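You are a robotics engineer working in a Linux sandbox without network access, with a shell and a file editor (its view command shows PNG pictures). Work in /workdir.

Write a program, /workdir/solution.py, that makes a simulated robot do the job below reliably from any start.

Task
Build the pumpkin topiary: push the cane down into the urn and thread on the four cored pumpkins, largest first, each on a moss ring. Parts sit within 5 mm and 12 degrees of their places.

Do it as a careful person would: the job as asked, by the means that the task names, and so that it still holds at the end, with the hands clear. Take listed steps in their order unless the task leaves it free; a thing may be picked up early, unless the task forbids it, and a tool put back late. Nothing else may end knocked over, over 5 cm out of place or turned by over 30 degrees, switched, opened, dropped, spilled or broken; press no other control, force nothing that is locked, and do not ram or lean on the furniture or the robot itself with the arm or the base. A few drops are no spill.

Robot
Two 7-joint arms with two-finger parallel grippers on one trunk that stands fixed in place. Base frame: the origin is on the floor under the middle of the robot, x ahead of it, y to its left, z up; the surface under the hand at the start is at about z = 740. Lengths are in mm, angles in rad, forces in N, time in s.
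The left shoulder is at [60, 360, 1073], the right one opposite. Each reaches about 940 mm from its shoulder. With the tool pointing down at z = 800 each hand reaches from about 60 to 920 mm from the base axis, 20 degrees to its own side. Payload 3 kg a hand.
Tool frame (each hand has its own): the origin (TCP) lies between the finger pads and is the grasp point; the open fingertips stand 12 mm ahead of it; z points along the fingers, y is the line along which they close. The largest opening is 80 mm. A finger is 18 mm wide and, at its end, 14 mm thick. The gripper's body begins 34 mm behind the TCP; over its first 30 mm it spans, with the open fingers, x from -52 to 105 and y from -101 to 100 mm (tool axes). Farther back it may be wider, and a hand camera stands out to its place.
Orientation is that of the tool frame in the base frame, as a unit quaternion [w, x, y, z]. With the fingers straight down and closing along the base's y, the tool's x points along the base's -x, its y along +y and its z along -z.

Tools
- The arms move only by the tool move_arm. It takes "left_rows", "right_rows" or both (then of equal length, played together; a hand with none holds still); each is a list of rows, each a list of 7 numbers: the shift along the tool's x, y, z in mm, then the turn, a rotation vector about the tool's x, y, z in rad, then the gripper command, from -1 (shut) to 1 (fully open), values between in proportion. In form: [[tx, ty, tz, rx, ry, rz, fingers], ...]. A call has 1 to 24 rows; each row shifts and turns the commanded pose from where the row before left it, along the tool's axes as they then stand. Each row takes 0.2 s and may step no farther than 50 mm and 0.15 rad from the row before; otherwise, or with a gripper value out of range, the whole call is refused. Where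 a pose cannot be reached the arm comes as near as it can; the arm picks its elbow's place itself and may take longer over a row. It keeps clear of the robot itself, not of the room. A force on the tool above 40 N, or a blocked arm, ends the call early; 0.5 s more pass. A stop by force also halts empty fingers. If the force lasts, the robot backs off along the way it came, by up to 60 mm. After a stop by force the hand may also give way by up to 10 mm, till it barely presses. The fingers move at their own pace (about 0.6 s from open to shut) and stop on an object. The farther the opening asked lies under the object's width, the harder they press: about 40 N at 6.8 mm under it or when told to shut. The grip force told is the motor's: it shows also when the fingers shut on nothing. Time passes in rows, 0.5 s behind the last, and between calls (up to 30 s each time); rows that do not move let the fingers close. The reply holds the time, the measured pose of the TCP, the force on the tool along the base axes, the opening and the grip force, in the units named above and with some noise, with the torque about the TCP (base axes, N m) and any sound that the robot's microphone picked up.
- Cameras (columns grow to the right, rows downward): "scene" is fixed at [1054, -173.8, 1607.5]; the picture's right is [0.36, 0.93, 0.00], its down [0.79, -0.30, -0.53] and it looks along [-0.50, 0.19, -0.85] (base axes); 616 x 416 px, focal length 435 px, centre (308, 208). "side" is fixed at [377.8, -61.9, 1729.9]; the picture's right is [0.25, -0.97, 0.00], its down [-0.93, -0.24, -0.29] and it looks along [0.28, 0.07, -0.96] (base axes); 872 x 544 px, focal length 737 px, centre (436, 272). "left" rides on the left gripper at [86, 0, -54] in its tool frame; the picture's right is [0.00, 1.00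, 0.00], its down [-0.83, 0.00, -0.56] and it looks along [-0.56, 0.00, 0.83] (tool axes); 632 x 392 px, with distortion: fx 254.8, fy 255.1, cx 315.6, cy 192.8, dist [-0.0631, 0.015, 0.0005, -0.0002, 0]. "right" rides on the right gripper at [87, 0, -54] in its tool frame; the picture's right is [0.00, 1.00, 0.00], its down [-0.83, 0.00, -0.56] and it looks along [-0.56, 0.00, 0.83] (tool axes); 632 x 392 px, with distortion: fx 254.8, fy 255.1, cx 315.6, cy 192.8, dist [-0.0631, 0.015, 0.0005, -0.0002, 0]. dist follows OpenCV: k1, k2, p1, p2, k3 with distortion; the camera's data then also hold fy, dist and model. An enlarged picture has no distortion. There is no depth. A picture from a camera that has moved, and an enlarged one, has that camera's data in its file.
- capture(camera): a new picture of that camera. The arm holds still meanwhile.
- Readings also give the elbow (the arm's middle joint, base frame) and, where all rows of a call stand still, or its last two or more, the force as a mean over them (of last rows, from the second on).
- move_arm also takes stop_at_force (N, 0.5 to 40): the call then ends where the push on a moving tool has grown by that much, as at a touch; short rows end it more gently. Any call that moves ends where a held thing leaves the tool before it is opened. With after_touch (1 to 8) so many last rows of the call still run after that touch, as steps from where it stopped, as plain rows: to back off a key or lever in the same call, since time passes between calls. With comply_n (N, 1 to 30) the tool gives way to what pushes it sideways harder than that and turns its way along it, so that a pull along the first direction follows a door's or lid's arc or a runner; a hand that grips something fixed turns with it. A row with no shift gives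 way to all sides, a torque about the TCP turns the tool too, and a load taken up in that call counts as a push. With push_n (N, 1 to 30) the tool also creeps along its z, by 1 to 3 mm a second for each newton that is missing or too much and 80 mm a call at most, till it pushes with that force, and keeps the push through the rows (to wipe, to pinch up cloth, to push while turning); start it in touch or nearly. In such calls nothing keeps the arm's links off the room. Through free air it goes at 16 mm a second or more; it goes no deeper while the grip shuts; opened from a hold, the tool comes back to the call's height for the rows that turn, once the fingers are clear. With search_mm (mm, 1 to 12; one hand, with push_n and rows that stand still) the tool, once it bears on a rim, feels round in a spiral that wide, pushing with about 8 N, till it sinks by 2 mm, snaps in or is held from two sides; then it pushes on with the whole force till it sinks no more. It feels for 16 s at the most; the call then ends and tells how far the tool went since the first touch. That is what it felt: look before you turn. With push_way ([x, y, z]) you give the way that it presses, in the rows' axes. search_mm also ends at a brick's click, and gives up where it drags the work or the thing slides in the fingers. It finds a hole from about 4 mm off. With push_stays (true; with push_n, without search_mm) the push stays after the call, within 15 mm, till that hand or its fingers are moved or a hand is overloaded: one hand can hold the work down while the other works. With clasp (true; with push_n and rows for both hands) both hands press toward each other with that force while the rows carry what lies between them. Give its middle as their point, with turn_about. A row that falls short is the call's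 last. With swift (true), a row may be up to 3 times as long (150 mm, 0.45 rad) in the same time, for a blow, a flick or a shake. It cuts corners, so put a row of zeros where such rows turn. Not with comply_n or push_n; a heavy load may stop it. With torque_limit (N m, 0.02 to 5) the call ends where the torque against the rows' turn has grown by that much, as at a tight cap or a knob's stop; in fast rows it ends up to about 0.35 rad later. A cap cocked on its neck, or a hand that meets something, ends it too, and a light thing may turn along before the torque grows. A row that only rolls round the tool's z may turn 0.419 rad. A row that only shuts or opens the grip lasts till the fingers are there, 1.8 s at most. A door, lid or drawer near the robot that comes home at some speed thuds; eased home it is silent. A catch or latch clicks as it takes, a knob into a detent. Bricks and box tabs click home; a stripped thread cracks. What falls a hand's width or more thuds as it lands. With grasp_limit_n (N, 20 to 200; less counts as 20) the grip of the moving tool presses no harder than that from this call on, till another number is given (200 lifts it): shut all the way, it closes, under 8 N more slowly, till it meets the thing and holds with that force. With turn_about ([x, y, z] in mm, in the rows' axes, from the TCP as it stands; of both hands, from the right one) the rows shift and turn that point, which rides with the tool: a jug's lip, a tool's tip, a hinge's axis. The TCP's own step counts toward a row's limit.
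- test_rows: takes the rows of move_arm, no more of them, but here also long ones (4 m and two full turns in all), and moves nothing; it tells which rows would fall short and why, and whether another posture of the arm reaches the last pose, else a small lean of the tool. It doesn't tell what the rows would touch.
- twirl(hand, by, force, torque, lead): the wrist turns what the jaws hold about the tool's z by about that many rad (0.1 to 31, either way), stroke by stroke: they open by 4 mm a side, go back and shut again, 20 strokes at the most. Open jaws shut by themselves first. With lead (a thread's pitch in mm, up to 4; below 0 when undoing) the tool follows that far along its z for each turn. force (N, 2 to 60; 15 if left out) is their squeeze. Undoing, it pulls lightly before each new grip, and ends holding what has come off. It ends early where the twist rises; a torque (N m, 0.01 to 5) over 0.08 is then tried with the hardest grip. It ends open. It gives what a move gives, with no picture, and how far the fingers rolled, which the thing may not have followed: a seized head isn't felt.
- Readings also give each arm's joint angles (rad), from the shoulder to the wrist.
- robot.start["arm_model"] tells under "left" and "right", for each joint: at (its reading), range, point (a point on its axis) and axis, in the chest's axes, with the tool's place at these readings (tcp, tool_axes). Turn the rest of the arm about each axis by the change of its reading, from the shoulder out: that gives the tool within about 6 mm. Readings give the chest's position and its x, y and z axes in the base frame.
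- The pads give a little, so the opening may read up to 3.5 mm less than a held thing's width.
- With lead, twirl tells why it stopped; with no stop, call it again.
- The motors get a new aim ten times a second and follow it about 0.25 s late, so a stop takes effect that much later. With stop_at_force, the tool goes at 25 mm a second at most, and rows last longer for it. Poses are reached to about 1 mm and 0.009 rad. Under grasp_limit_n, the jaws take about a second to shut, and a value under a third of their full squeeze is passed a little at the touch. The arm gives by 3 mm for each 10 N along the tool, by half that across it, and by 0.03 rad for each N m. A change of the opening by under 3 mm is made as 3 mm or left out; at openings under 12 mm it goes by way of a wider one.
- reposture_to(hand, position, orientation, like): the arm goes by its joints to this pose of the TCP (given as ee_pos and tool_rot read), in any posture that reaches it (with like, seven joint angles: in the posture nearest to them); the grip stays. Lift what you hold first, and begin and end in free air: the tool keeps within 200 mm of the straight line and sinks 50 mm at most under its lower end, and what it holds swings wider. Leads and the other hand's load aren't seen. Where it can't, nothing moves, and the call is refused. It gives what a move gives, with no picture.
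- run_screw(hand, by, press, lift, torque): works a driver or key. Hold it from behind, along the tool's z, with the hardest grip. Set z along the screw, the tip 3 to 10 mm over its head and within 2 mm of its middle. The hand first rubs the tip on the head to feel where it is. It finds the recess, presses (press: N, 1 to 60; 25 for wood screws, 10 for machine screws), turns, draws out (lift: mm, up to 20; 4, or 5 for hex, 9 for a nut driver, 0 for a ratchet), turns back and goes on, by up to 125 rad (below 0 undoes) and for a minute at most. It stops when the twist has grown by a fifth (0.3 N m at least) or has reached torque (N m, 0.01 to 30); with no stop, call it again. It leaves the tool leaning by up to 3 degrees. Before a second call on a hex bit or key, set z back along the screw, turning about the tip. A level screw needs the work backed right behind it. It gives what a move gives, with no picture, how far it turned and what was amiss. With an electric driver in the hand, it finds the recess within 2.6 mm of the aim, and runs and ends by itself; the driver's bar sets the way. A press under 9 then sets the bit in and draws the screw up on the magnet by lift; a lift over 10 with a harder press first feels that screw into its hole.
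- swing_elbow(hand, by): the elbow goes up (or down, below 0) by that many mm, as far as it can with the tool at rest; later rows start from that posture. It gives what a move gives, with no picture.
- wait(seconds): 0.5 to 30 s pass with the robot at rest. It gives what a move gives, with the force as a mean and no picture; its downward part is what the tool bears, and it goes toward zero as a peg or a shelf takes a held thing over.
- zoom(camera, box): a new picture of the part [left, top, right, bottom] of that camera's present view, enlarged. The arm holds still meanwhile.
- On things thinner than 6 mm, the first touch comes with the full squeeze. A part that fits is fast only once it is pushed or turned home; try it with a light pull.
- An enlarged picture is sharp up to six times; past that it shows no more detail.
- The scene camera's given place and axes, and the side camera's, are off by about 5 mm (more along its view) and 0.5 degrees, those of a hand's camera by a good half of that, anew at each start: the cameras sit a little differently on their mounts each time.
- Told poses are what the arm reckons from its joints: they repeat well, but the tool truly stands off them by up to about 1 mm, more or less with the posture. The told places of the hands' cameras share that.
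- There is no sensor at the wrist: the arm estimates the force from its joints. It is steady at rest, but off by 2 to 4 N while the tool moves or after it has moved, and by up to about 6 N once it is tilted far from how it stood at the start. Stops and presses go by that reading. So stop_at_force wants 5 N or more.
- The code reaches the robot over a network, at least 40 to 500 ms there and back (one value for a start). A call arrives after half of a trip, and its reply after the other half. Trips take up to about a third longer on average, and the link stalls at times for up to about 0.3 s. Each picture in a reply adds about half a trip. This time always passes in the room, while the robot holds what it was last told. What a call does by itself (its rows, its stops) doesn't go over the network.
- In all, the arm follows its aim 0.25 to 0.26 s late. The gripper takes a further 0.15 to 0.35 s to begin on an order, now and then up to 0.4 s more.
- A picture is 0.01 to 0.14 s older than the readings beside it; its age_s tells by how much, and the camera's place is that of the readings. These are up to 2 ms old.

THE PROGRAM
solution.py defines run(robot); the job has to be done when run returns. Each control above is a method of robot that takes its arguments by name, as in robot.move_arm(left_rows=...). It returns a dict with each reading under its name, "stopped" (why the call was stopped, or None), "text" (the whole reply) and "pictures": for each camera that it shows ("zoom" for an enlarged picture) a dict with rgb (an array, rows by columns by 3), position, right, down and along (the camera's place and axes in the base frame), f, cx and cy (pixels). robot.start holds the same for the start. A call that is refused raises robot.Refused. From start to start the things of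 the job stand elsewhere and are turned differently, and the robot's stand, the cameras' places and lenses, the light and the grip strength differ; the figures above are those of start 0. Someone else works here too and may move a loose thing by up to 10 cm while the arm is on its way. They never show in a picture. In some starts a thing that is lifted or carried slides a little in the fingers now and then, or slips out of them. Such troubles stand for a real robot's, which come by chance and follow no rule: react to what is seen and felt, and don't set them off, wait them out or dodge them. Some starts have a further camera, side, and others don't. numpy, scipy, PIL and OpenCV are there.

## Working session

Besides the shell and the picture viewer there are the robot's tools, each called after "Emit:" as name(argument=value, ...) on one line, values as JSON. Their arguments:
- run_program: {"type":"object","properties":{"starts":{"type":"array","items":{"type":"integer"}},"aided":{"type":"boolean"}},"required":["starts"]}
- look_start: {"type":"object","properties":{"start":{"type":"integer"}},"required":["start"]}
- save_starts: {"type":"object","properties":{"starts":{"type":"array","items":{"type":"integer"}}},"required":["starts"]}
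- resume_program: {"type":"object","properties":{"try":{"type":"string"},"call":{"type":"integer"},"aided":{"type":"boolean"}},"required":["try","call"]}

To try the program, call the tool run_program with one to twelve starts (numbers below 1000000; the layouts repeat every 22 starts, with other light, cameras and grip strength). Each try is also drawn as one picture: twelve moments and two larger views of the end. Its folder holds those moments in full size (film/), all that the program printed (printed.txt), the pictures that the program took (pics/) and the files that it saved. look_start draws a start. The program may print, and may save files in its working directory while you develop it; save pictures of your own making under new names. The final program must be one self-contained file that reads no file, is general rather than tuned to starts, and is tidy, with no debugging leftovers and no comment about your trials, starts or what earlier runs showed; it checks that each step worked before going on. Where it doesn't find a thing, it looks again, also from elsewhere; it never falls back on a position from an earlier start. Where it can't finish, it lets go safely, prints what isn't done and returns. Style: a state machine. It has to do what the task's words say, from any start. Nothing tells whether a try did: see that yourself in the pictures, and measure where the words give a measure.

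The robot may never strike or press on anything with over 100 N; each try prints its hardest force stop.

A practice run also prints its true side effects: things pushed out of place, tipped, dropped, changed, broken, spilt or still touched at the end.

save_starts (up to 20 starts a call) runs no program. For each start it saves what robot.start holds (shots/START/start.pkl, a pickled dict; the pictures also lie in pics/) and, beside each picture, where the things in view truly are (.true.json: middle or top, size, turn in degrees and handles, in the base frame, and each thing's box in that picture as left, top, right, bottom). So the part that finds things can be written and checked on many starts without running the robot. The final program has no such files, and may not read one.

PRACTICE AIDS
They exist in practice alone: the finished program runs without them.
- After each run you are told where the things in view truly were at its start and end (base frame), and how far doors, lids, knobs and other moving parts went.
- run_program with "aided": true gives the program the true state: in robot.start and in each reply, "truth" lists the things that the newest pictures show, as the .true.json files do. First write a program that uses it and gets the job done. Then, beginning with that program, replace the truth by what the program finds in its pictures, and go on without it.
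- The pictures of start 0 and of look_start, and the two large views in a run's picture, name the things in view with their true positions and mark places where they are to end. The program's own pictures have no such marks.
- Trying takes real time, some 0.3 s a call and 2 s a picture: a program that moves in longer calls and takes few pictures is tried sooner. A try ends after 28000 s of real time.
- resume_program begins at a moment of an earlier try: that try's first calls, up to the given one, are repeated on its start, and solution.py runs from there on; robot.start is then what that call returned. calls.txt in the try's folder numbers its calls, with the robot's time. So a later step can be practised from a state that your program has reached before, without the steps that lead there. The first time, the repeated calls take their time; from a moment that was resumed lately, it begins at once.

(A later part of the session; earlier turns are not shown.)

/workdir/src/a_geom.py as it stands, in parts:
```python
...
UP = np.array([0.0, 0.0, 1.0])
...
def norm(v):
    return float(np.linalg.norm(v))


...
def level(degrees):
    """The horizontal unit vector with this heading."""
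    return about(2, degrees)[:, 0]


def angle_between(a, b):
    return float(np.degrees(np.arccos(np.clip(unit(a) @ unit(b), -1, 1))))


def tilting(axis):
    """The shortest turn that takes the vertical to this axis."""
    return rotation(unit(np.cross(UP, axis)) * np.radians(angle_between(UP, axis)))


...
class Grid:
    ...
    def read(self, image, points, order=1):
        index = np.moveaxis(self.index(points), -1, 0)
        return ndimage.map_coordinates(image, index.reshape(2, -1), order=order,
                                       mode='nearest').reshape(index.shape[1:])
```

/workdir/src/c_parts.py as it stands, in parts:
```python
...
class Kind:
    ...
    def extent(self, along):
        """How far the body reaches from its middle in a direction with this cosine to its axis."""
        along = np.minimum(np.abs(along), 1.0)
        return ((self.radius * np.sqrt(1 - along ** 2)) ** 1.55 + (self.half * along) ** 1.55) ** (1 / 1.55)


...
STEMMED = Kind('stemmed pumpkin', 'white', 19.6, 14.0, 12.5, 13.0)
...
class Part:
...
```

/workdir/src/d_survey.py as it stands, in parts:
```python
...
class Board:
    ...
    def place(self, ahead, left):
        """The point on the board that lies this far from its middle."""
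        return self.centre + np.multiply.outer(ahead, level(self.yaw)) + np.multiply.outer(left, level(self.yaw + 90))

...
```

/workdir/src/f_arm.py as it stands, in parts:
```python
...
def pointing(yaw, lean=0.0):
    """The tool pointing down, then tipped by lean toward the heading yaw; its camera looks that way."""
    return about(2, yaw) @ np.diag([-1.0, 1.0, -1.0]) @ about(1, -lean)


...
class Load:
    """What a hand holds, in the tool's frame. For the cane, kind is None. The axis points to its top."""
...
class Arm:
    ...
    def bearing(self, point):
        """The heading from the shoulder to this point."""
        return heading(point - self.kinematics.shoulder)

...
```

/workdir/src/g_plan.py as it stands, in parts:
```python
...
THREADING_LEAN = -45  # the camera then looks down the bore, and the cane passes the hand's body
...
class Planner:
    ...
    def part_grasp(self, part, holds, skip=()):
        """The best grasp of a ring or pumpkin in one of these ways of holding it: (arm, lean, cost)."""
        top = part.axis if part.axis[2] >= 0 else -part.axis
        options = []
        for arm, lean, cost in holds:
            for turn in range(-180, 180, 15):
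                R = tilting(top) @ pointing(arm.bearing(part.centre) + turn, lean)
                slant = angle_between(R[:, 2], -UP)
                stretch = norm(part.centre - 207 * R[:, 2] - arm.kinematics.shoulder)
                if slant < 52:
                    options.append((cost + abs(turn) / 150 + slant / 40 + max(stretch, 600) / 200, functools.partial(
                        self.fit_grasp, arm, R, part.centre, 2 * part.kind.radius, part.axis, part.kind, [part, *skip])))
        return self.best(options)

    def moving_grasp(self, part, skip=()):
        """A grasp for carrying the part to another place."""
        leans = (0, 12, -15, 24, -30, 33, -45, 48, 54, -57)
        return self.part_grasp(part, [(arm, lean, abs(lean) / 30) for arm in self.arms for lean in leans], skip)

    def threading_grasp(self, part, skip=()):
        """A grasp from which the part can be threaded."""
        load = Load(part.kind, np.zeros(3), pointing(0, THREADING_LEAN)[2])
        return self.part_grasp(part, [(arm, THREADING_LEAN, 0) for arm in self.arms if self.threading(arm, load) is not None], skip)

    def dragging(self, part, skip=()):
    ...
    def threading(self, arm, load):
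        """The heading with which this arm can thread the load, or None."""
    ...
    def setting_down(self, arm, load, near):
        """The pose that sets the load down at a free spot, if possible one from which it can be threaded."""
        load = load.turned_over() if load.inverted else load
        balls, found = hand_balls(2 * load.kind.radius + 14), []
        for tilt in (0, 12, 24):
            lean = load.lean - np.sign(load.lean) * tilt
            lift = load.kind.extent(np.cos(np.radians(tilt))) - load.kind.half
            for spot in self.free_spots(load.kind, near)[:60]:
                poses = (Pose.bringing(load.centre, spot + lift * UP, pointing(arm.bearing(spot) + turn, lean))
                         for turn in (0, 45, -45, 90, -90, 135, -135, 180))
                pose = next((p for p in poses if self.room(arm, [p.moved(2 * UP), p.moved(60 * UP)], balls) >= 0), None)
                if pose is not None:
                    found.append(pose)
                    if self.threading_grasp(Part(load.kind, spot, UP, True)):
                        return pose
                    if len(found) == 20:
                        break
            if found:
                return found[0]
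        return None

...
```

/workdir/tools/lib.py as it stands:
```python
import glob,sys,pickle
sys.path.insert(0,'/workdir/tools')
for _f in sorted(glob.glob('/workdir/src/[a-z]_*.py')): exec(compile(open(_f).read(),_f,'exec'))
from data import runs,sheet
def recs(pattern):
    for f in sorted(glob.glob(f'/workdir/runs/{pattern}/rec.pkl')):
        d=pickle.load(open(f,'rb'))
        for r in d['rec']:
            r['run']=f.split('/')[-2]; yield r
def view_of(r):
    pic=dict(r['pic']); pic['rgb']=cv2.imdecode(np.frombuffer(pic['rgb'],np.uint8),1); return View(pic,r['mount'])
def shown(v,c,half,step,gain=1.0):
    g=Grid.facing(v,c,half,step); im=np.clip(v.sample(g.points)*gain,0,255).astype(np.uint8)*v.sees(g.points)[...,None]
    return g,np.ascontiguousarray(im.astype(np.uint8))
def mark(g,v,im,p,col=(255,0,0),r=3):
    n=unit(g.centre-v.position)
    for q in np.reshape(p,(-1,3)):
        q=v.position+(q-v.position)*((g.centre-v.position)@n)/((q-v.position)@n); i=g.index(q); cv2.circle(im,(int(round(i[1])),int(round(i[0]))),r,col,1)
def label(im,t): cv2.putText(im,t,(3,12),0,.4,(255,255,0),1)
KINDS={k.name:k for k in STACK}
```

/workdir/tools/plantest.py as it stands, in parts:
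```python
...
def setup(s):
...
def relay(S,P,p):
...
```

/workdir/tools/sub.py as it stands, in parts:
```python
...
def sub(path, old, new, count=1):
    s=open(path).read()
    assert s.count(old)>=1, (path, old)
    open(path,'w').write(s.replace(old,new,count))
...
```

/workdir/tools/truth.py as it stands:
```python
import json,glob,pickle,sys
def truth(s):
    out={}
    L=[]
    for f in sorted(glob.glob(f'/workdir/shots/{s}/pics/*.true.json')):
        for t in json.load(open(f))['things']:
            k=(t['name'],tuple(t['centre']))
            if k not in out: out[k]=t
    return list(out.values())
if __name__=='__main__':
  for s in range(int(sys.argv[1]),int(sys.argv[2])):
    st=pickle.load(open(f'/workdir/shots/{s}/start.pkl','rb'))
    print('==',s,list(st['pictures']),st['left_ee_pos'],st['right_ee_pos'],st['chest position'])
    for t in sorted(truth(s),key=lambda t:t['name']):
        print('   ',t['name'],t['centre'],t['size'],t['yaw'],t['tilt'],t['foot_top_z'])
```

```bash
cd /workdir && cat src/b_vision.py src/c_parts.py
```

```text
# ---------------------------------------------------------------------------------------------
# Colours and edges; the urn's hole, and the hand cameras' mounts from it
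# ---------------------------------------------------------------------------------------------

def blur(image, sigma):
    return cv2.GaussianBlur(image.astype(np.float32), (0, 0), sigma)


def log_colours(rgb, sigma):
    """Brightness, redness (red over green) and yellowness (green over blue), as logarithms."""
    red, green, blue = np.moveaxis(np.log(blur(rgb, sigma) + 4.0), -1, 0)
    return (red + green + blue) / 3, red - green, green - blue


def circle(centre, radius, axis=UP, angles=np.linspace(0, 360, 73)):
    return centre + radius * np.array([level(angle) for angle in angles]) @ tilting(axis).T


def match_edges(view, centre, lines, reach, softness, weak):
    """Slides these lines across the picture, by up to reach, until they lie along its edges.

    Returns a point on the line of sight to where centre is then, and how well they fit (up to 1).
    Edges are blurred by softness, and count half where the colours change by weak in a millimetre.
    """
    size = max(np.linalg.norm(line - centre, axis=1).max() for line in lines)
    grid = Grid.facing(view, centre, size + reach + 3 * softness, softness / 2)
    seen = cv2.erode(view.sees(grid.points).astype(np.uint8), np.ones((9, 9)))
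    slopes = [np.gradient(image, grid.step) for image in log_colours(view.sample(grid.points), 2.0)]
    field = sum((down + 1j * across) ** 2 for down, across in slopes)
    field *= seen / (np.abs(field) + weak ** 2)
    template, length = np.zeros(grid.shape, complex), 0.0
    for line in lines:
        index = grid.index(view.onto(line, centre, np.cross(*grid.axes)))
        steps = np.diff(index, axis=0) @ [1, 1j]
        np.add.at(template, tuple(np.round((index[1:] + index[:-1]) / 2).astype(int).T), -steps ** 2 / np.abs(steps))
        length += np.abs(steps).sum()
    fit = blur(signal.correlate(field, template / length, 'same', 'fft').real, 1.0)
    fit[np.linalg.norm(grid.points - centre, axis=-1) > reach] = 0
    return grid.point(np.unravel_index(fit.argmax(), grid.shape)), fit.max()


def find_hole(view, guess):
    """The middle of the dark hole in the foam near guess, or None."""
    grid = Grid(at_height(guess, HOLE_Z), 26, 0.25)
    green = blur(view.sample(grid.points)[..., 1], 1.0)
    foam = np.median(green)
    labels, count = ndimage.label(green < 0.5 * (foam + green.min()))
    for label in np.argsort(-np.bincount(labels.ravel())[1:])[:3] + 1:
        inside = np.argwhere(labels == label)
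        spread = np.sqrt(np.linalg.eigvalsh(np.cov(inside.T))) * 4 * grid.step if len(inside) > 9 else [0]
        centre = grid.point(inside.mean(0))
        if 7 < min(spread) and max(spread) < 11.5 and green.min() < 0.6 * foam and view.sees(centre, 8):
            return centre
    return None


def find_rim(view, guess, reach):
    """The middle of the urn's rim within reach of guess, or None."""
    guess = at_height(guess, URN_RIM_Z)
    middle, fit = match_edges(view, guess, [circle(guess, FOAM_RADIUS)], reach, 0.6, 0.04)
    find_rim.fit = fit
    return view.onto(middle, guess) if fit > 0.35 else None


def fit_mount(sightings, known=None):
    """The mount correction and the hole's place from (uncorrected view, hole seen) pairs.

    known is the hole's place by the other camera. Also returns the largest miss of a line of sight, in mm.
    """
    def misses(x):
        out = []
        for view, seen in sightings:
            moved = View(view.picture, x[:6])
            ray = unit(moved.axes @ view.axes.T @ (seen - view.position))
            out.append(np.cross(x[6:] - moved.position, ray))
        return np.array(out)

    def residuals(x):
        astray = x[8] - HOLE_Z if known is None else x[6:] - known
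        return np.r_[misses(x).ravel() / 0.3, x[:3] / [2, 2, 4], x[3:6] / 0.0035, astray / 0.7]

    first = np.r_[np.zeros(6), np.median([seen for _, seen in sightings], axis=0)]
    x = optimize.least_squares(residuals, first, x_scale=[1] * 3 + [0.003] * 3 + [1] * 3).x
    return x[:6], x[6:], np.linalg.norm(misses(x), axis=1).max()


# ---------------------------------------------------------------------------------------------
# Rings and pumpkins in close-up pictures
# ---------------------------------------------------------------------------------------------

@dataclass(frozen=True)
class Kind:
    name: str
    colour: str
    radius: float
    half: float              # half the body's height
    top: float = 0.0         # from the middle up to the bore's mouth, or to the stem
    bottom: float = 0.0      # from the middle down to the bore's mouth

    def extent(self, along):
        """How far the body reaches from its middle in a direction with this cosine to its axis."""
        along = np.minimum(np.abs(along), 1.0)
        return ((self.radius * np.sqrt(1 - along ** 2)) ** 1.55 + (self.half * along) ** 1.55) ** (1 / 1.55)


RING = Kind('moss ring', 'green', 23.0, 7.5)
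LARGE = Kind('large pumpkin', 'orange', 29.0, 19.5, 12.6, 18.0)
MEDIUM = Kind('medium pumpkin', 'white', 26.0, 17.5, 11.0, 16.2)
SMALL = Kind('small pumpkin', 'orange', 22.5, 15.5, 9.2, 14.2)
STEMMED = Kind('stemmed pumpkin', 'white', 19.6, 14.0, 12.5, 13.0)
STACK = (RING, LARGE, RING, MEDIUM, RING, SMALL, RING, STEMMED)


def ramp(x, low, high):
    return np.clip((x - low) / (high - low), 0, 1)


def disc(radius):
    return cv2.getStructuringElement(cv2.MORPH_ELLIPSE, (2 * round(radius) + 1,) * 2)


def colour_share(colour, redness, yellowness):
    """How surely each pixel has the colour of the moss or of the orange pumpkins."""
    if colour == 'green':
        return ramp(yellowness, 0.52, 0.82) * ramp(redness, 0.25, 0.1)
    return ramp(yellowness, 0.5, 0.85) * ramp(redness, 0.22, 0.4)


def groove_share(grid, bright, redness, yellowness):
    """Thin dark lines on a pale ground: what tells a white pumpkin from the board."""
    vivid = colour_share('green', redness, yellowness) + colour_share('orange', redness, yellowness) > 0.5
    vivid = cv2.morphologyEx(vivid.astype(np.uint8), cv2.MORPH_OPEN, disc(2 / grid.step))
    lines = cv2.morphologyEx(bright, cv2.MORPH_BLACKHAT, disc(2 / grid.step))
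    pale = (cv2.dilate(vivid, disc(3 / grid.step)) == 0) & (bright + lines > np.median(bright) - 0.5)
    return ramp(lines, 0.06, 0.16) * pale


def closed_path(gain):
    """The smooth closed path with the most gain through a table of angles by radii."""
    count, radii = gain.shape
    jumps = np.arange(-3, 4)
    reach = np.clip(np.arange(radii)[:, None] + jumps, 0, radii - 1)
    total, came = np.zeros(radii), []
    for i in range(2 * count):
        options = total[reach] - 0.035 * jumps ** 2
        came.append(reach[np.arange(radii), options.argmax(1)])
        total = options.max(1) + gain[i % count]
    path = [total.argmax()]
    for step in came[:0:-1]:
        path.append(step[path[-1]])
    return np.roll(path[::-1][count // 2:count // 2 + count], count // 2)


def biggest_spot(grid, mask, radius, least, most):
    """The middle of the largest blob that a disc of this radius fits into, if its area is within these bounds."""
    labels, _ = ndimage.label(cv2.morphologyEx(mask.astype(np.uint8), cv2.MORPH_OPEN, disc(radius / grid.step)))
    areas = np.r_[0, np.bincount(labels.ravel())[1:]] * grid.step ** 2
    return grid.points[labels == areas.argmax()].mean(0) if least < areas.max() < most else None


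def find_marks(grid, colours, inside, white):
    """Where a pumpkin shows the mouth of its bore, and its stem; None for what does not show.

    A bore that goes right through is black. The stemmed pumpkin's is brown, and its stem is olive.
    """
    bright, redness, yellowness = (image - np.median(image[inside]) for image in colours)
    dark = -bright - (2 * redness + yellowness) / 3
    mouth = biggest_spot(grid, inside & (dark > 0.65), 2.0, 35, 130)
    if mouth is not None and grid.read(blur(dark, 1.5 / grid.step), mouth) > 0.95:
        return mouth, None
    if not white:
        return None, None
    around = cv2.dilate(inside.astype(np.uint8), disc(14 / grid.step)) > 0
    olive = (yellowness - redness > 0.18) & (redness > 0) & (yellowness < 0.5) & (dark < 0.8)
    stem = biggest_spot(grid, around & olive, 1.6, 22, 300)
    mouth = biggest_spot(grid, inside & ~olive & (yellowness > 0.13) & (dark > 0.25), 1.6, 20, 130)
    return None if mouth is None or (stem is not None and norm(stem - mouth) < 18) else mouth, stem


@dataclass
class Outline:
    """A part as one picture shows it."""
    view: View
    middle: np.ndarray       # a point on the line of sight through the outline's middle
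    normals: np.ndarray      # of planes through the camera that touch the outline
    hole: np.ndarray = None  # a point on the line of sight to the bore's mouth
    stem: np.ndarray = None  # the same for the stem


def trace_outline(view, guess, colour, least=0.8):
    """The outline of the part of this colour nearest to guess, if at least this share of it shows."""
    grid = Grid.facing(view, guess, 56, 0.4)
    bright, redness, yellowness = log_colours(view.sample(grid.points), 1.0)
    white = colour == 'white'
    body = groove_share(grid, bright, redness, yellowness) if white else colour_share(colour, redness, yellowness)
    shade = (bright - blur(bright, 5)) / 0.2 if white else body
    off = np.linalg.norm(grid.points - guess, axis=-1)
    weight = blur(body * view.sees(grid.points, 1), 13 / grid.step) * np.exp(-(off / 60) ** 2)
    middle = np.array(np.unravel_index(weight.argmax(), grid.shape), float)

    slope = np.gradient(blur(shade, 0.7))
    grooves = cv2.dilate(body, disc(1 / grid.step)) * white
    angles = np.linspace(0, 2 * np.pi, 96, endpoint=False)
    ways = np.stack([np.cos(angles), np.sin(angles)], -1)
    radii = np.arange(12 if white else 6, 37, grid.step)
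    for _ in range(3):
        index = middle + ways[:, None] * radii[:, None] / grid.step
        outward = sum(ndimage.map_coordinates(s, np.moveaxis(index, -1, 0), order=1) * w[:, None]
                      for s, w in zip(slope, ways.T))
        edge = np.tanh((np.abs(outward) if white else -outward) / 0.15)
        gain = edge * (1 - 0.3 * ndimage.map_coordinates(grooves, np.moveaxis(index, -1, 0), order=1))
        path = np.arange(len(ways)), closed_path(gain * np.sqrt(radii / 20))
        line = index[path]
        middle = (line.max(0) + line.min(0)) / 2
    inside = cv2.fillPoly(np.zeros(grid.shape, np.uint8), [line[:, ::-1].round().astype(np.int32)], 1)
    inside = cv2.erode(inside, disc(1.5 / grid.step)) > 0
    seen = view.sees(grid.point(line), 3)
    if ((edge[path] > 0.3) & seen).mean() < least or body[inside].mean() < (0.04 if white else 0.6):
        return None

    farthest = (line @ ways[::3].T).argmax(0)
    ways, touching = ways[::3][seen[farthest]], grid.point(line[farthest[seen[farthest]]])
    normals = unit(np.cross(ways[:, ::-1] * [-1, 1] @ grid.axes, touching - view.position))
    normals *= np.sign((normals * (ways @ grid.axes)).sum(1))[:, None]
    marks = () if colour == 'green' else find_marks(grid, (bright, redness, yellowness), inside, white)
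    outline = Outline(view, grid.point(middle), normals, *marks)
    outline.line = grid.point(line)
    return outline


@dataclass(eq=False)
class Part:
    kind: Kind
    centre: np.ndarray
    axis: np.ndarray         # from its bottom to its top
    flat: bool = False       # it lies level on the board or on the table
    measured: bool = True    # its pose comes from close-ups, not only from a wide picture

    @property
    def ready(self):
        return self.flat and self.axis[2] > 0

    @property
    def top(self):
        return self.centre[2] + self.kind.extent(self.axis[2]) + (10 if self.kind is STEMMED else 2)


def shape_misses(outlines, kind, centre, axis):
    """By how much a part in this pose misses what the pictures show, in units of their noise."""
    misses = []
    for outline in outlines:
        eye = outline.view.position
        misses.append((outline.normals @ (eye - centre) - kind.extent(outline.normals @ axis)) / 1.5)
        shows_top = axis @ (eye - centre) > 0
        if outline.hole is not None:
            mouth = centre + axis * (kind.top if shows_top and kind is not STEMMED else -kind.bottom)
            misses.append(np.cross(mouth - eye, unit(outline.hole - eye)) / 0.6)
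        if outline.stem is not None:
            stem = centre + np.linspace(kind.top, kind.top + 9, 10)[:, None] * axis
            misses.append(min(np.cross(stem - eye, unit(outline.stem - eye)), key=norm) / 1.5)
    return np.concatenate(misses)


def solve(misses, first):
    """The parameters with the least robust sum of squared misses, and that sum."""
    fit = optimize.least_squares(misses, first, loss='soft_l1', max_nfev=25, xtol=1e-4, ftol=1e-4)
    return fit.x, 2 * fit.cost


def fit_part(outlines, colour, board):
    """The part that these outlines from different places show, or None."""
    middle = crossing([o.view.position for o in outlines], [o.middle - o.view.position for o in outlines])
    leans = [UP] + [unit(UP + level(way)) for way in range(0, 360, 90)]
    fits = []
    for kind in dict.fromkeys(k for k in STACK if k.colour == colour):
        for side in (1,) if kind is RING else (1, -1):
            doubt = 0.0 if side > 0 else 3.0
            for lean in leans:
                def pose(x):
                    return x[:3], side * unit(np.r_[x[3:] / 20, 1.0])
                x, cost = solve(lambda x: shape_misses(outlines, kind, *pose(x)), np.r_[middle, 20 * lean[:2] / lean[2]])
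                fits.append((cost + doubt + 8.0, Part(kind, *pose(x))))
            inset = board.inset(middle)
            if inset > 2 or inset < -0.7 * kind.radius:
                z = (BOARD_Z if inset > 0 else TABLE_Z) + kind.half
                x, cost = solve(lambda x: np.r_[shape_misses(outlines, kind, x, side * UP), (x[2] - z) / 0.6], middle)
                fits.append((cost + doubt, Part(kind, at_height(x, z), side * UP, True)))
    cost, part = min(fits, key=lambda fit: fit[0])
    part.dbg = sorted((round(c, 1), p.kind.name[:2], p.flat, round(float(p.axis[2]), 2)) for c, p in fits)
    return part if cost < 22 * len(outlines) and TABLE_Z < part.centre[2] < CANE_TOP_Z else None


def silhouette(view, part):
    """The line round the part as this camera sees it."""
    angles = np.linspace(0, 2 * np.pi, 181)
    axes = Grid.facing(view, part.centre, 1, 1).axes
    out, round_ = (np.c_[np.cos(a), np.sin(a)] @ axes for a in (angles, angles + np.pi / 2))
    reach = ndimage.gaussian_filter1d(part.kind.extent(out @ part.axis), 3, mode='wrap') - 0.5 * (part.kind is not RING)
    reach /= np.sqrt(1 - (reach / norm(part.centre - view.position)) ** 2)
    return part.centre + reach[:, None] * out + np.gradient(reach, angles)[:, None] * round_


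def has_colour(view, points, colour):
    """Whether most of these points have the colour in the picture."""
    _, redness, yellowness = log_colours(view.sample(points[None]), 0.1)
    if colour == 'white':
        return ((np.abs(redness - 0.1) < 0.2) & (yellowness < 0.42)).mean() > 0.6
    return colour_share(colour, redness, yellowness).mean() > 0.6


def spot_part(view, part, reach):
    """A point on the line of sight to the middle of this part, if it is within reach of its place."""
    line = silhouette(view, part)
    middle, fit = match_edges(view, part.centre, [line], reach, 1.0, 0.04)
    spot_part.fit = fit
    inside = np.vstack([middle + share * (line - part.centre) for share in (0.55, 0.8)])
    return middle if fit > 0.3 and has_colour(view, inside[view.sees(inside)], part.kind.colour) else None


def confirm_part(view, part):
    """A point on the line of sight to the middle of this part, if its edges or its outline show it at its place."""
    outline = trace_outline(view, part.centre, part.kind.colour)
    middles = [spot_part(view, part, 12), outline and outline.middle]
    return next((middle for middle in middles if middle is not None and norm(middle - part.centre) < 4), None)


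def groove_pattern(view, part):
    """The grooves of a pumpkin round its middle, which move off that middle when it tips."""
    grid = Grid.facing(view, part.centre, 0.75 * part.kind.radius + 4, 0.4)
    bright = log_colours(view.sample(grid.points), 1.5)[0]
    inside = np.linalg.norm(grid.points - part.centre, axis=-1) < 0.75 * part.kind.radius
    detail = (bright - blur(bright, 5)) * inside
    return np.tanh(detail / (1.5 * np.abs(detail[inside]).mean() + 1e-6)).astype(np.float32)


def same_pattern(a, b):
    """Whether two patterns of a held part are alike and lie at the same place."""
    _, fit, _, place = cv2.minMaxLoc(cv2.matchTemplate(a, b[10:-10, 10:-10], cv2.TM_CCOEFF_NORMED))
    same_pattern.fit = fit, norm(np.subtract(place, 10)) * 0.4
    return fit > 0.5 and 0.4 * norm(np.subtract(place, 10)) < 2.2
```

```bash
cd /workdir && cat src/d_survey.py src/e_cane.py; cat tools/devhook.py tools/plantest.py tools/build.py tools/sub.py
```

```text
# ---------------------------------------------------------------------------------------------
# The whole table in wide pictures
# ---------------------------------------------------------------------------------------------

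@dataclass
class Board:
    centre: np.ndarray
    yaw: float

    def place(self, ahead, left):
        """The point on the board that lies this far from its middle."""
        return self.centre + np.multiply.outer(ahead, level(self.yaw)) + np.multiply.outer(left, level(self.yaw + 90))

    def local(self, points):
        return ((points - self.centre) @ about(2, self.yaw))[..., :2]

    def inset(self, points):
        """How far inside the board's edge the points lie; below zero outside."""
        over = np.abs(self.local(points)) - BOARD_HALF
        return -np.linalg.norm(np.maximum(over, 0), axis=-1) - np.minimum(over.max(-1), 0)

    def near(self, points):
        """Whether the points lie over the part of the table round the board."""
        ahead, left = np.moveaxis(self.local(points), -1, 0)
        return (ahead > -200) & (ahead < 350) & (left > -600) & (left < 440)


def table_grid(z, step):
    return Grid([760, 50, z], [320, 640], step)


def table_map(views, grid, measure):
    """The highest value of measure(brightness, redness, yellowness) that any view gives on the grid."""
    best = np.zeros(grid.shape, np.float32)
    for view in views:
        seen = view.sees(grid.points, 2)
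        if seen.any():
            window = ndimage.find_objects(seen.astype(int))[0]
            colours = log_colours(view.sample(grid.points[window]), 0.7)
            best[window] = np.maximum(best[window], measure(*colours) * seen[window])
    return best


def peaks(grid, image, least, apart):
    """The points where the image peaks above least, highest first."""
    top = (image == ndimage.maximum_filter(image, round(2 * apart / grid.step))) & (image > least)
    found = []
    for point in grid.point(np.argwhere(top)[np.argsort(-image[top])]):
        if all(norm(point - other) > apart for other in found):
            found.append(point)
    return found


def find_board(views):
    """The board, as the rectangle that is redder than the table all along its edge; or None."""
    grid = table_grid(BOARD_Z, 2.0)
    maps = [(log_colours(view.sample(grid.points), 1.0)[1], view.sees(grid.points, 2)) for view in views]
    run = np.linspace(-0.95, 0.95, 30)
    rim = np.concatenate([np.stack(pair, -1) for s in (-1, 1) for pair in ((run, s + 0 * run), (s + 0 * run, run))])
    out = np.where(np.abs(rim) == 1, rim, 0)

    def contrast(x, gap):
        board, total, count = Board(at_height(x, BOARD_Z), x[2]), 0.0, 0
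        inner, outer = (board.place(*(rim * BOARD_HALF + side * gap * out).T) for side in (-1, 1))
        for redness, seen in maps:
            both = grid.read(seen, inner, 0) & grid.read(seen, outer, 0)
            total += (np.clip(grid.read(redness, inner) - grid.read(redness, outer), -0.1, 0.15) * both).sum()
            count += both.sum()
        return total / max(count, len(rim))

    trials = [(x, y, 0) for x in range(640, 821, 20) for y in range(-160, 261, 20)]
    x = max(trials, key=lambda x: contrast(x, 22))
    for gap in (20, 8, 3):
        x = optimize.minimize(lambda x: -contrast(x, gap), x, method='Nelder-Mead', options=dict(
            initial_simplex=x + np.r_[np.zeros((1, 3)), np.diag([gap, gap, gap / 5])], xatol=0.2, fatol=1e-3)).x
    return Board(at_height(x, BOARD_Z), x[2]) if contrast(x, 6) > 0.06 else None


def find_urns(views, board):
    """Places that look like the urn's round, dark green foam, the likeliest first."""
    grid = table_grid(FOAM_Z, 2.0)
    foam = table_map(views, grid, lambda bright, redness, yellowness:
                     ramp(redness, -0.12, -0.25) * ramp(yellowness, 0.0, 0.15) * ramp(yellowness, 0.8, 0.6))
    share = cv2.filter2D(foam, -1, disc(40 / grid.step) / disc(40 / grid.step).sum())
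    return peaks(grid, share * (board.inset(grid.points) > -150), 0.25, 60)


def pale_texture(bright, redness, yellowness):
    """High where edges run in all directions on a pale ground, unlike the board's grain."""
    vivid = (np.abs(redness - 0.08) > 0.27) | (np.abs(yellowness - 0.17) > 0.27) | (bright < np.median(bright) - 0.6)
    pale = cv2.dilate(cv2.morphologyEx(vivid.astype(np.uint8), cv2.MORPH_OPEN, disc(3)), disc(4)) == 0
    down, across = np.gradient(bright)
    scale = pale / np.maximum(np.hypot(down, across), 0.08)
    a, b, c = (blur(product * scale ** 2, 11) for product in (down * down, down * across, across * across))
    return np.sqrt(np.maximum((a + c) / 2 - np.hypot((a - c) / 2, b), 0))


def sighted_part(view, guess, colour):
    """The part near guess as far as one picture tells it, taken to lie level; or None."""
    outline = trace_outline(view, guess, colour)
    if outline is None:
        return None
    centre = view.onto(outline.middle, at_height(guess, BOARD_Z + (6 if colour == 'green' else 15)))
    reach = outline.normals @ (view.position - centre)
    radius = (reach + reach[(outline.normals @ outline.normals.T).argmin(0)]).max() / 2
    kind = min((k for k in STACK if k.colour == colour), key=lambda k: abs(k.radius + 0.7 - radius))
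    part = Part(kind, centre, UP, measured=False)
    part.dbg = (round(radius - kind.radius, 1), outline.hole is not None or outline.stem is not None) + outline.q
    return part if abs(kind.radius + 0.7 - radius) < 3.5 else None


def find_parts(views, board):
    """The rings and pumpkins that these pictures show on the table, the surest first."""
    grid = table_grid(BOARD_Z + 14, 1.0)
    on_table = board.near(grid.points)
    parts = []
    for colour in ('green', 'orange', 'white'):
        if colour == 'white':
            spots = peaks(grid, table_map(views, grid, pale_texture) * on_table, 0.12, 25)[:14]
        else:
            share = table_map(views, grid, lambda bright, *hues: blur(colour_share(colour, *hues), 10))
            spots = peaks(grid, share * on_table, 0.35, 25)[:10]
        for spot in spots:
            steepest = sorted((v for v in views if v.sees(spot, 30)), key=lambda v: norm(v.position - spot))
            sighted = (sighted_part(view, spot, colour) for view in steepest[:4])
            part = next((p for p in sighted if p), None)
            if part and all(norm(part.centre - other.centre) > 25 for other in parts):
                parts.append(part)
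    return parts


def cloth_heights(views, board, parts, grid):
    """How high the orange and blue cloth beside the board may reach, on this grid."""
    cloth = table_map(views, grid, lambda bright, redness, yellowness: (redness > 0.38) | (yellowness < -0.15)) > 0
    cloth &= board.near(grid.points) & (board.inset(grid.points) < 0) & (board.local(grid.points)[..., 0] > -150)
    for part in parts:
        cloth &= np.linalg.norm((grid.points - part.centre)[..., :2], axis=-1) > part.kind.radius + 12
    cloth = cv2.morphologyEx(ndimage.binary_fill_holes(cloth).astype(np.uint8), cv2.MORPH_OPEN, disc(14 / grid.step))
    return TABLE_Z + cloth * np.minimum(28 + 0.7 * grid.step * ndimage.distance_transform_edt(cloth), 85)


# ---------------------------------------------------------------------------------------------
# The cane
# ---------------------------------------------------------------------------------------------

def olive_share(redness, yellowness):
    """How surely each pixel has the cane's colour."""
    return (ramp(yellowness, 0.28, 0.4) * ramp(yellowness, 0.95, 0.75)
            * ramp(redness, 0.17, 0.07) * ramp(redness, -0.32, -0.2))


def find_lying_cane(views, board):
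    """The two ends of the longest thin olive line on the table, roughly; or None."""
    grid = table_grid(BOARD_Z + 10, 1.0)

    def measure(bright, redness, yellowness):
        olive = olive_share(blur(redness, 1), blur(yellowness, 1)).astype(np.float32)
        return cv2.morphologyEx(olive, cv2.MORPH_TOPHAT, disc(9))

    lines = []
    for view in views:
        thin = (table_map([view], grid, measure) > 0.4) & board.near(grid.points)
        thin = cv2.erode(thin.astype(np.uint8), disc(1))
        found = cv2.HoughLinesP(thin, 1, np.pi / 360, 80, minLineLength=110, maxLineGap=14)
        lines += [] if found is None else [(view, grid.point(line.reshape(2, 2)[:, ::-1])) for line in found]
    lines.sort(key=lambda line: abs(norm(line[1][0] - line[1][1]) - CANE_LENGTH))
    for view, ends in lines[:12]:
        traced = trace_cane(view, *ends, slack=8)
        if traced is not None and abs(norm(traced[0] - traced[1]) - CANE_LENGTH) < 35:
            return traced
    return None


def trace_cane(view, a, b, slack):
    """Points on the lines of sight to the ends of the cane that runs within slack of a and b.

    Where something hides an end, the point is the last of the cane that shows. None if no cane is there.
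    """
    middle, along, reach = (a + b) / 2, unit(b - a), norm(b - a) / 2
    grid = Grid(middle, [reach + slack + 30, slack + 12], 0.4, [along, unit(np.cross(along, middle - view.position))])
    seen = view.sees(grid.points, 1)
    bright, redness, yellowness = log_colours(view.sample(grid.points), 1.2)
    edge = np.sqrt(sum(np.gradient(image, axis=1) ** 2 for image in (0.5 * bright, redness, yellowness)))
    edge = ndimage.maximum_filter1d(np.tanh(ndimage.uniform_filter1d(edge, 5, axis=0) / 0.04), 3, axis=1)
    radius = round(CANE_RADIUS / grid.step)
    olive = ndimage.uniform_filter1d(olive_share(redness, yellowness), 2 * radius - 1, axis=1)
    bar = np.minimum(np.roll(edge, radius, 1), np.roll(edge, -radius, 1)) * olive * seen

    rows = np.arange(grid.shape[0])
    share = (rows - grid.middle[0]) * grid.step / reach
    core = rows[np.abs(share) < 1][::5]

    def columns(offsets, rows):
        return grid.middle[1] + (offsets[..., :1] * (1 - share[rows]) + offsets[..., 1:] * (1 + share[rows])) / 2 / grid.step

    offsets = np.zeros(2)
    for span, step in ((slack, 1.0), (1.0, 0.2)):
        steps = np.arange(-span, span + step / 2, step)
        trials = offsets + np.stack(np.meshgrid(steps, steps), -1).reshape(-1, 2)
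        at = columns(trials, core)
        scores = ndimage.map_coordinates(blur(bar, 1.5), [np.broadcast_to(core, at.shape), at], order=1).mean(1)
        offsets = trials[scores.argmax()]

    def along_line(image, width):
        return ndimage.map_coordinates(ndimage.uniform_filter1d(image, width, axis=1), [rows, columns(offsets, rows)], order=1)

    sure = along_line(bar, 1) > 0.3
    if sure.sum() * grid.step < 0.6 * reach:
        return None
    hues = np.stack([along_line(redness, radius), along_line(yellowness, radius)], -1)
    like = ramp(np.linalg.norm(hues - np.median(hues[sure], axis=0), axis=1), 0.22, 0.1) * along_line(1.0 * seen, 1)
    total = np.r_[0, np.cumsum(like * (0.7 + 0.3 * ndimage.maximum_filter1d(sure, 25)) - 0.45)]
    last = (total - np.minimum.accumulate(total)).argmax()
    first = total[:last + 1].argmin()
    ends = []
    for row, inward in ((first, along), (last - 1, -along)):
        end = grid.point([row, columns(offsets, [row])[0]])
        slant = np.radians(angle_between(along, end - view.position))
        ends.append(end + inward * (CANE_RADIUS - 0.6) * min(abs(1 / np.tan(slant)), 3))
    return np.array(ends)


def fit_cane(traces):
    """The cane's two ends from (view, traced ends) pairs taken from different sides."""
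    eyes = np.array([view.position for view, _ in traces])
    planes = unit([np.cross(*(ends - view.position)) for view, ends in traces])
    along = np.linalg.svd(planes)[2][-1]
    rough = [crossing(eyes, np.array([ends[end] for _, ends in traces]) - eyes) for end in (0, 1)]
    return np.array([np.linalg.lstsq(np.vstack([planes, along]), np.r_[(planes * eyes).sum(1), along @ end], rcond=None)[0]
                     for end in rough])


def find_tip(view, guess):
    """The middle of the standing cane's chamfered top near guess, or None."""
    away = heading(guess - view.position)
    rim = circle(guess - UP, CANE_RADIUS, angles=np.linspace(away - 90, away + 90, 37))
    sides = [np.linspace(end, end - 12 * UP, 25) for end in rim[[0, -1]]]
    middle, fit = match_edges(view, guess, [circle(guess, CANE_RADIUS - 1), rim, rim, *sides], 22, 0.3, 0.06)
    find_tip.fit = fit
    return view.onto(middle, guess) if fit > 0.6 else None
# ---- development hooks: log states, record pictures ----
import pickle as _pk, sys as _sys, time as _time, traceback as _tb
np.set_printoptions(precision=1, suppress=True, linewidth=200)
_LOG = open('log.txt', 'w', buffering=1)
_REC = []
_CTX = dict(state=None, job=None)
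def log(*a): print(*a, file=_LOG)
def _truth(reply, *names):
    return [(t['name'][:6], t['centre'], t.get('tilt')) for t in reply.get('truth', []) if t['name'].startswith(names)]
class _Spy:
    def __init__(self, robot): self.r = robot; self.start = robot.start; self.Refused = robot.Refused; self.n = 0; self.last = robot.start
    def __getattr__(self, name):
        def call(**kw):
            if self.n > 1300: raise SystemExit('dev call limit')
            reply = getattr(self.r, name)(**kw); self.n += 1; self.last = reply; job = _CTX['job']
            if name in ('zoom', 'capture'):
                arm = job.arms[kw['camera'] == 'right']; pic = reply['pictures'].get('zoom') or reply['pictures'][kw['camera']]
                pic = dict(pic); pic['rgb'] = cv2.imencode('.png', pic['rgb'])[1].tobytes()
                _REC.append(dict(n=self.n, state=_CTX['state'], caller=[f.name for f in _tb.extract_stack()[-7:-1]], pic=pic, side=arm.side, mount=arm.mount.copy(), pose=(arm.pose.p, arm.pose.R),
                    loads=[None if a.load is None else (a.load.kind and a.load.kind.name, a.load.centre, a.load.axis, a.pose.p, a.pose.R) for a in job.arms],
                    hole=job.scene.hole, stacked=job.scene.stacked, truth=reply.get('truth'), lying=job.scene.lying,
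                    board=job.scene.board and (job.scene.board.centre, job.scene.board.yaw),
                    part=job.part and (job.part.kind.name, job.part.centre.copy(), job.part.axis)))
            else:
                for s in ('left', 'right'):
                    if s + '_rows' in kw or kw.get('hand') == s: _MOVES.append((self.n, s, reply[s + '_joint angles'], reply[s + '_ee_pos'], reply[s + '_tool_rot'], kw.get(s + '_rows'), reply['time_s']))
                extra = [l for l in reply['text'].split('\n') if not l.startswith(('left', 'right', 'chest', 'time', 'stops so', 'truth'))]
                if extra or reply['stopped']:
                    s = 'left' if 'left_rows' in kw else 'right'
                    log('   call', self.n, s, str(reply['stopped'])[:90], [e[:80] for e in extra if not e.startswith('stopped')], reply[s + '_ee_pos'], reply[s + '_contact_force'])
            return reply
        return call
_FITS = []; _MOVES = []; _FAILS = []
_same = same_pattern
def same_pattern(a, b):
    r = _same(a, b); _FITS.append('pat%.2f@%.1f' % same_pattern.fit); return r
_go = Crew.go
def _go2(self, arm, goal):
    try:
        _go(self, arm, goal)
    except Trouble as e:
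        sc = self.planner.scene
        _FAILS.append(dict(why=str(e), side=arm.side, goal=(goal.p, goal.R), readings={k: v for k, v in arm.readings.items() if k not in ('pictures', 'truth')},
            loads=[a.load and (a.load.kind and a.load.kind.name, a.load.centre, a.load.axis) for a in self.planner.arms],
            scene={k: v for k, v in vars(sc).items() if k not in ('grid', 'board', 'parts')}, board=sc.board and (sc.board.centre, sc.board.yaw),
            parts=[(p.kind.name, p.centre, p.axis, p.flat, p.measured) for p in sc.parts]))
        raise
Crew.go = _go2
_match = match_edges
def match_edges(view, centre, *a):
    m, f = _match(view, centre, *a); _FITS.append(f'{f:.2f}@{norm(m - centre):.1f}'); return m, f
_locate = Crew.locate
def _loc(self, *a):
    r = _locate(self, *a); _FITS.append(f'loc{r}'); return r
Crew.locate = _loc
def _wrap(name):
    f = getattr(Job, name)
    @functools.wraps(f)
    def g(self):
        _CTX['state'] = name; t = _time.process_time(); n = self.robot.n
        try:
            nxt = f(self)
        except Trouble as e:
            log(f'{n} {name} TROUBLE {e}', _FITS); del _FITS[:]; raise
        info = ''
        if name == 'survey': info = (self.scene.hole, self.scene.board, [a.mount * [1, 1, 1, 1e3, 1e3, 1e3] for a in self.arms])
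        if name == 'take_stock': info = ([(p.kind.name[:2], p.centre, p.measured) for p in self.scene.parts], self.scene.lying)
        if name == 'examine' and self.scene.parts: p = self.scene.parts[-1]; info = (self.part.kind.name[:2], self.part.centre, '->', p.kind.name[:2], p.centre, round(angle_between(p.axis, UP)), p.flat)
        if name in ('approach_part', 'approach_cane'): g_ = self.grasp; info = (self.part and (self.part.kind.name[:2], self.part.centre), g_.arm.side, 'lean', round(g_.load.lean), 'held', g_.load.centre, 'yaw', round(heading(-g_.pose.R[:, 0])))
        if name in ('pick', 'aim_cane', 'aim_part'): a = self.grasp.arm; info = (a.width, a.load.centre, a.load.axis * 57.3, 'foot', a.pose.at(a.load.foot))
        if name == 'plan_cane': info = self.scene.lying
        if name in ('check_stack', 'check_cane', 'inspect'): info = (self.scene.tip if name == 'check_cane' else '', _truth(self.robot.last, 'iron', 'garden', STACK[self.scene.stacked - 1].name[:4]))
        if name == 'insert_cane': info = self.arms[0].readings[self.grasp.arm.side + '_contact_force']
        if _FITS: info = (info, _FITS[:]); del _FITS[:]
        log(f'{n} {name} t={self.arms[0].readings["time_s"]:.0f} cpu={_time.process_time() - t:.1f}', str(info).replace('array', '').replace('np.float64', '').replace('\n', ''))
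        return nxt
    setattr(Job, name, g)
import inspect as _inspect
for _n, _f in list(vars(Job).items()):
    if callable(_f) and _n not in ('run', '__init__', 'approach', 'grip') and len(_inspect.signature(_f).parameters) == 1 and not isinstance(_f, staticmethod): _wrap(_n)
def run(robot):
    job = _CTX['job'] = Job(_Spy(robot))
    try:
        job.run()
    finally:
        _pk.dump(dict(rec=_REC, moves=_MOVES, fails=_FAILS[:6], truth=robot.start.get('truth')), open('rec.pkl', 'wb'))
exec(open('/workdir/tools/lib.py').read())
from truth import truth
import time,types
np.set_printoptions(precision=0,suppress=True,linewidth=200)
K=dict(mo=RING,la=LARGE,sm=SMALL,me=MEDIUM,st=STEMMED)
def setup(s):
    T=truth(s if s!=16 else 38); st=pickle.load(open(f'/workdir/shots/{s}/start.pkl','rb')); robot=types.SimpleNamespace(start=st)
    arms=[Arm(robot,h,dict(st)) for h in('left','right')]; S=Scene(); P=Planner(S,arms)
    b=[t for t in T if 'board' in t['name']][0]; S.board=B=Board(at_height(b['centre'],BOARD_Z),b['yaw']+90)
    L=B.local(S.grid.points); dd=100-np.hypot(L[...,0]-255,L[...,1]*.9)
    S.set_ground(np.where(dd>0,TABLE_Z+np.minimum(28+.7*dd,85),np.where((abs(L[...,0]-50)<115)&(abs(L[...,1]+405)<95),782,TABLE_Z)))
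    S.hole=at_height([t for t in T if 'urn' in t['name']][0]['centre'],HOLE_Z)
    c=np.array([t for t in T if 'cane' in t['name']][0]['centre']); S.lying=np.array([c-level(B.yaw+90)*111.5,c+level(B.yaw+90)*111.5])
    for t in T:
        if t['name'][:2] in K:
            c=np.array(t['centre'],float); l=B.local(c); o=np.abs(l)-BOARD_HALF; i=o.argmax(); d=np.zeros(3); d[i]=np.sign(l[i]); d=about(2,B.yaw)@d
            a=np.radians(t['tilt']); k=K[t['name'][:2]]; ax=UP*np.cos(a)+d*np.sin(a); c=c-(5*ax if k is STEMMED else 0)
            if t['tilt'] in(0,180): c[2]=(BOARD_Z if c[2]-k.half>746 else TABLE_Z)+k.half
            S.parts.append(Part(k,c,ax,t['tilt'] in(0,180)))
    return S,P,arms
def relay(S,P,p):
    g=P.moving_grasp(p)
    if g is None: print('NOGRASP',p.kind.name[:2],p.centre,end=' '); return None
    S.parts.remove(p); arm,load=g.arm,g.load
    print(f'[{p.kind.name[:2]}{arm.side[0]}{load.lean:.0f}/{load.centre[2]:.0f}',end='')
    if load.inverted:
        arm.load=load; arm.readings[arm.side+'_grip_width']=2*p.kind.radius; h=P.handing_over(arm); arm.load=None
        if h is None: print('NOHANDOVER'); return None
        print(' flip',h[0].p,end=''); arm,load=h[1].arm,h[1].load
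    sd=P.setting_down(arm,load,p.centre)
    if sd is None: print(' NOSPOT]',end=' '); return None
    t=angle_between(sd.R@load.axis,UP); print(f' t{t:.0f}]' if t>1 else ']',end=' ')
    p=Part(p.kind,at_height(sd.at(load.centre),BOARD_Z+p.kind.half),UP,True); S.parts.append(p); return p
if __name__=='__main__':
  for s in map(int,sys.argv[1:]):
    S,P,arms=setup(s); t0=time.time(); print(s,end=' ')
    for _ in range(8):
        p=P.in_the_way()
        if p is None: break
        relay(S,P,p)
    g=P.cane_grasp(S.lying)
    if g is None: print('NO CANE',end=' ')
    else: print('cane',g.arm.side[0],round(angle_between(g.pose.R[:,2],-UP)),P.inserting(g.arm,g.load),end=' | ')
    S.lying=None; S.standing=True
    for i,k in enumerate(STACK):
        S.stacked=i; c=[p for p in S.parts if p.kind is k]
        if not c: continue
        gs=[(p,P.threading_grasp(p)) for p in c if p.ready]; gs=[x for x in gs if x[1]]
        if not gs:
            p=relay(S,P,c[0]); gs=[(p,P.threading_grasp(p))] if p else []
        if not gs or gs[0][1] is None: print(k.name[:2],'NONE',end=' '); continue
        p,g=gs[0]; S.parts.remove(p)
        print(f'{k.name[:2]}{g.arm.side[0]}{g.load.centre[2]:.0f}/{P.threading(g.arm,g.load)-g.arm.bearing(S.hole):.0f}',end=' ')
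    print(round(time.time()-t0,1),g.load.headroom(),flush=True)
"""build.py [extra files]: src/* (+ extra dev files) -> solution.py"""
import glob,sys
text=''.join(open(f).read().rstrip('\n')+'\n\n\n' for f in sorted(glob.glob('/workdir/src/[a-z]_*.py'))+sys.argv[1:])
open('/workdir/solution.py','w').write(text.rstrip('\n')+'\n')
import os; os.chdir('/workdir')
def sub(path, old, new, count=1):
    s=open(path).read()
    assert s.count(old)>=1, (path, old)
    open(path,'w').write(s.replace(old,new,count))
def add(path, text):
    s=open(path).read().rstrip('\n')+'\n'
    open(path,'w').write(s+text)
```

```bash
cd /workdir && cat > /tmp/e1.py <<'EOF'
exec(open('/workdir/tools/sub.py').read())
sub('src/d_survey.py', """    part = Part(kind, centre, UP, measured=False)
    part.dbg = (round(radius - kind.radius, 1), outline.hole is not None or outline.stem is not None) + outline.q
    return part if abs(kind.radius + 0.7 - radius) < 3.5 else None
""", """    return Part(kind, centre, UP, measured=False) if abs(kind.radius + 0.7 - radius) < 3.5 else None
""")
sub('src/g_plan.py', '''        """The best grasp of a ring or pumpkin in one of these ways of holding it: (arm, lean, cost)."""
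        top = part.axis if part.axis[2] >= 0 else -part.axis
        options = []
        for arm, lean, cost in holds:
''', '''        """The best grasp of a ring or pumpkin in one of these ways: (arm, the end it comes from, lean, cost)."""
        options = []
        for arm, end, lean, cost in holds:
''')
sub('src/g_plan.py', "R = tilting(top) @ pointing(arm.bearing(part.centre) + turn, lean)", "R = tilting(end) @ pointing(arm.bearing(part.centre) + turn, lean)")
sub('src/g_plan.py', '''        """A grasp for carrying the part to another place."""
        leans = (0, 12, -15, 24, -30, 33, -45, 48, 54, -57)
        return self.part_grasp(part, [(arm, lean, abs(lean) / 30) for arm in self.arms for lean in leans], skip)
''', '''        """A grasp for carrying the part to another place; from its bottom, one that lets it be handed over."""
        leans = (0, 12, -15, 24, -30, 33, -38, 39, -45, 48, 54, -57)
        holds = [(arm, part.axis, lean, abs(lean) / 30) for arm in self.arms for lean in leans if part.axis[2] > -0.4]
        holds += [(arm, -part.axis, lean, abs(lean) / 30) for arm in self.arms for lean in leans[:8] if part.axis[2] < 0.1]
        return self.part_grasp(part, holds, skip)
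''')
sub('src/g_plan.py', '''        return self.part_grasp(part, [(arm, THREADING_LEAN, 0) for arm in self.arms if self.threading(arm, load) is not None], skip)
''', '''        arms = [arm for arm in self.arms if self.threading(arm, load) is not None]
        return self.part_grasp(part, [(arm, part.axis, THREADING_LEAN, 0) for arm in arms], skip)
''')
sub('src/g_plan.py', "for tilt in (0, 12, 24):", "for tilt in (0, 12, 24, 34):")
EOF
python3 /tmp/e1.py && cat > tools/sideways.py <<'EOF'
exec(open('/workdir/tools/plantest.py').read().split("if __name__")[0])
rng=np.random.default_rng(int(sys.argv[1]))
for tilt in (60,75,85,92,100,106,115,125,142,180):
    print('tilt',tilt,end=': ')
    for n in range(5):
        s=int(rng.integers(22)); S,P,arms=setup(s); S.lying=None; S.standing=True; S.stacked=7; S.parts=[]
        while True:
            c=S.board.place(rng.uniform(-110,110),rng.uniform(-230,230))
            if norm((c-S.hole)[:2])>95: break
        ax=UP*np.cos(np.radians(tilt))+level(rng.uniform(0,360))*np.sin(np.radians(tilt))
        c=c+UP*max(STEMMED.extent(ax[2]),-23*ax[2]); p=Part(STEMMED,c,ax,False); S.parts=[p]
        q=relay(S,P,p)
        if q is not None and not P.threading_grasp(q): print('NOTHREAD',end=' ')
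    print(flush=True)
EOF
time python3 tools/sideways.py 0
```

```text
tilt 60: [str54/2 t12] [stl-30/2] [stl39/7] [stl39/2] [stl-38/2] 
tilt 75: [str-38/2] [stl-45/2] [str-38/5] NOGRASP st [673. -67. 772.] NOGRASP st [810.  25. 772.] 
tilt 85: [stl39/2] [str54/5 t12] [stl48/7 t12] [stl-45/7] [str-57/2] 
tilt 92: [str-57/2] [str-57/8] [str-57/5] [stl-57/2] [stl-57/2] 
tilt 100: [str-141/7 flip [630.  -3. 915.]] [stl-147/2 flip [581.   2. 911.]] NOGRASP st [625.  44. 772.] [str-141/7 flip [577.  -3. 915.]] NOGRASP st [ 854. -222.  772.] 
tilt 106: NOGRASP st [794.  99. 772.] NOGRASP st [785. 146. 772.] NOGRASP st [ 810. -171.  772.] [stl142/8 flip [587.   3. 910.]] NOGRASP st [ 809. -260.  772.] 
tilt 115: [str150/2 flip [634.  -2. 910.]] [stl-147/7 flip [681.   4. 915.]] [stl-141/5 flip [635.   3. 914.]] NOGRASP st [ 792. -223.  772.] [stl-141/2 flip [581.   2. 911.]] 
tilt 125: [str-141/2 flip [581.  -2. 911.]] [str165/7 flip [581.  -6. 906.]] [str-141/7 flip [672.  -4. 914.]] [stl165/2 flip [585.   2. 910.]] [stl142/10 flip [579.   6. 954.]] 
tilt 142: [str180/5 flip [627.  -5. 908.]] [stl-168/2 flip [615.   2. 910.]] [stl180/7 flip [588.   7. 907.]] [str-156/5 flip [635.  -4. 912.]] [str-180/7 flip [673.  -7. 907.]] 
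tilt 180: [stl-180/2 flip [628.   2. 910.]] [stl180/2 flip [635.   2. 910.]] [stl180/2 flip [676.   2. 910.]] [stl180/2 flip [627.   2. 910.]] [stl180/2 flip [634.   2. 910.]] 
real	0m26.907s
user	0m26.482s
sys	0m0.466s
```

```bash
cd /workdir && cat > /tmp/e2.py <<'EOF'
exec(open('/workdir/tools/plantest.py').read().split("if __name__")[0])
for s in (0,3,9,20):
    S,P,arms=setup(s); S.lying=None; S.standing=True; S.stacked=7; S.parts=[]
    print(s,end=': ')
    for lean in (-100,-88,-76,-66,48,54,64,76,88):
        r=''
        for arm in arms:
            load=Load(STEMMED,np.array([0,0,5.]),pointing(0,lean)[2])
            class L(Load):
                inverted=False
            load=L(load.kind,load.centre,load.axis)
            sd=P.setting_down(arm,load,S.board.centre)
            r+=' -' if sd is None else ' %.0f'%angle_between(sd.R@load.axis,UP)
        print(lean,r,end=' | ',flush=True)
    print()
EOF
sed -i 's/for tilt in (0, 12, 24, 34):/for tilt in (0, 12, 24, 36, 48):/' src/g_plan.py; time python3 /tmp/e2.py
```

```text
0: -100  36 36 | -88  24 24 | -76  12 12 | -66  12 12 | 48  12 12 | 54  12 12 | 64  24 24 | 76  36 36 | 88  48 48 | 
3: -100  36 36 | -88  24 24 | -76  12 12 | -66  12 12 | 48  12 12 | 54  12 12 | 64  24 24 | 76  36 36 | 88  48 48 | 
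9: -100  36 36 | -88  24 24 | -76  12 24 | -66  12 12 | 48  12 12 | 54  12 12 | 64  24 24 | 76  36 36 | 88  48 48 | 
20: -100  36 36 | -88  24 24 | -76  12 12 | -66  12 12 | 48  12 12 | 54  12 12 | 64  24 24 | 76  36 36 | 88  48 48 | 
real	0m36.308s
user	0m36.298s
sys	0m0.188s
```

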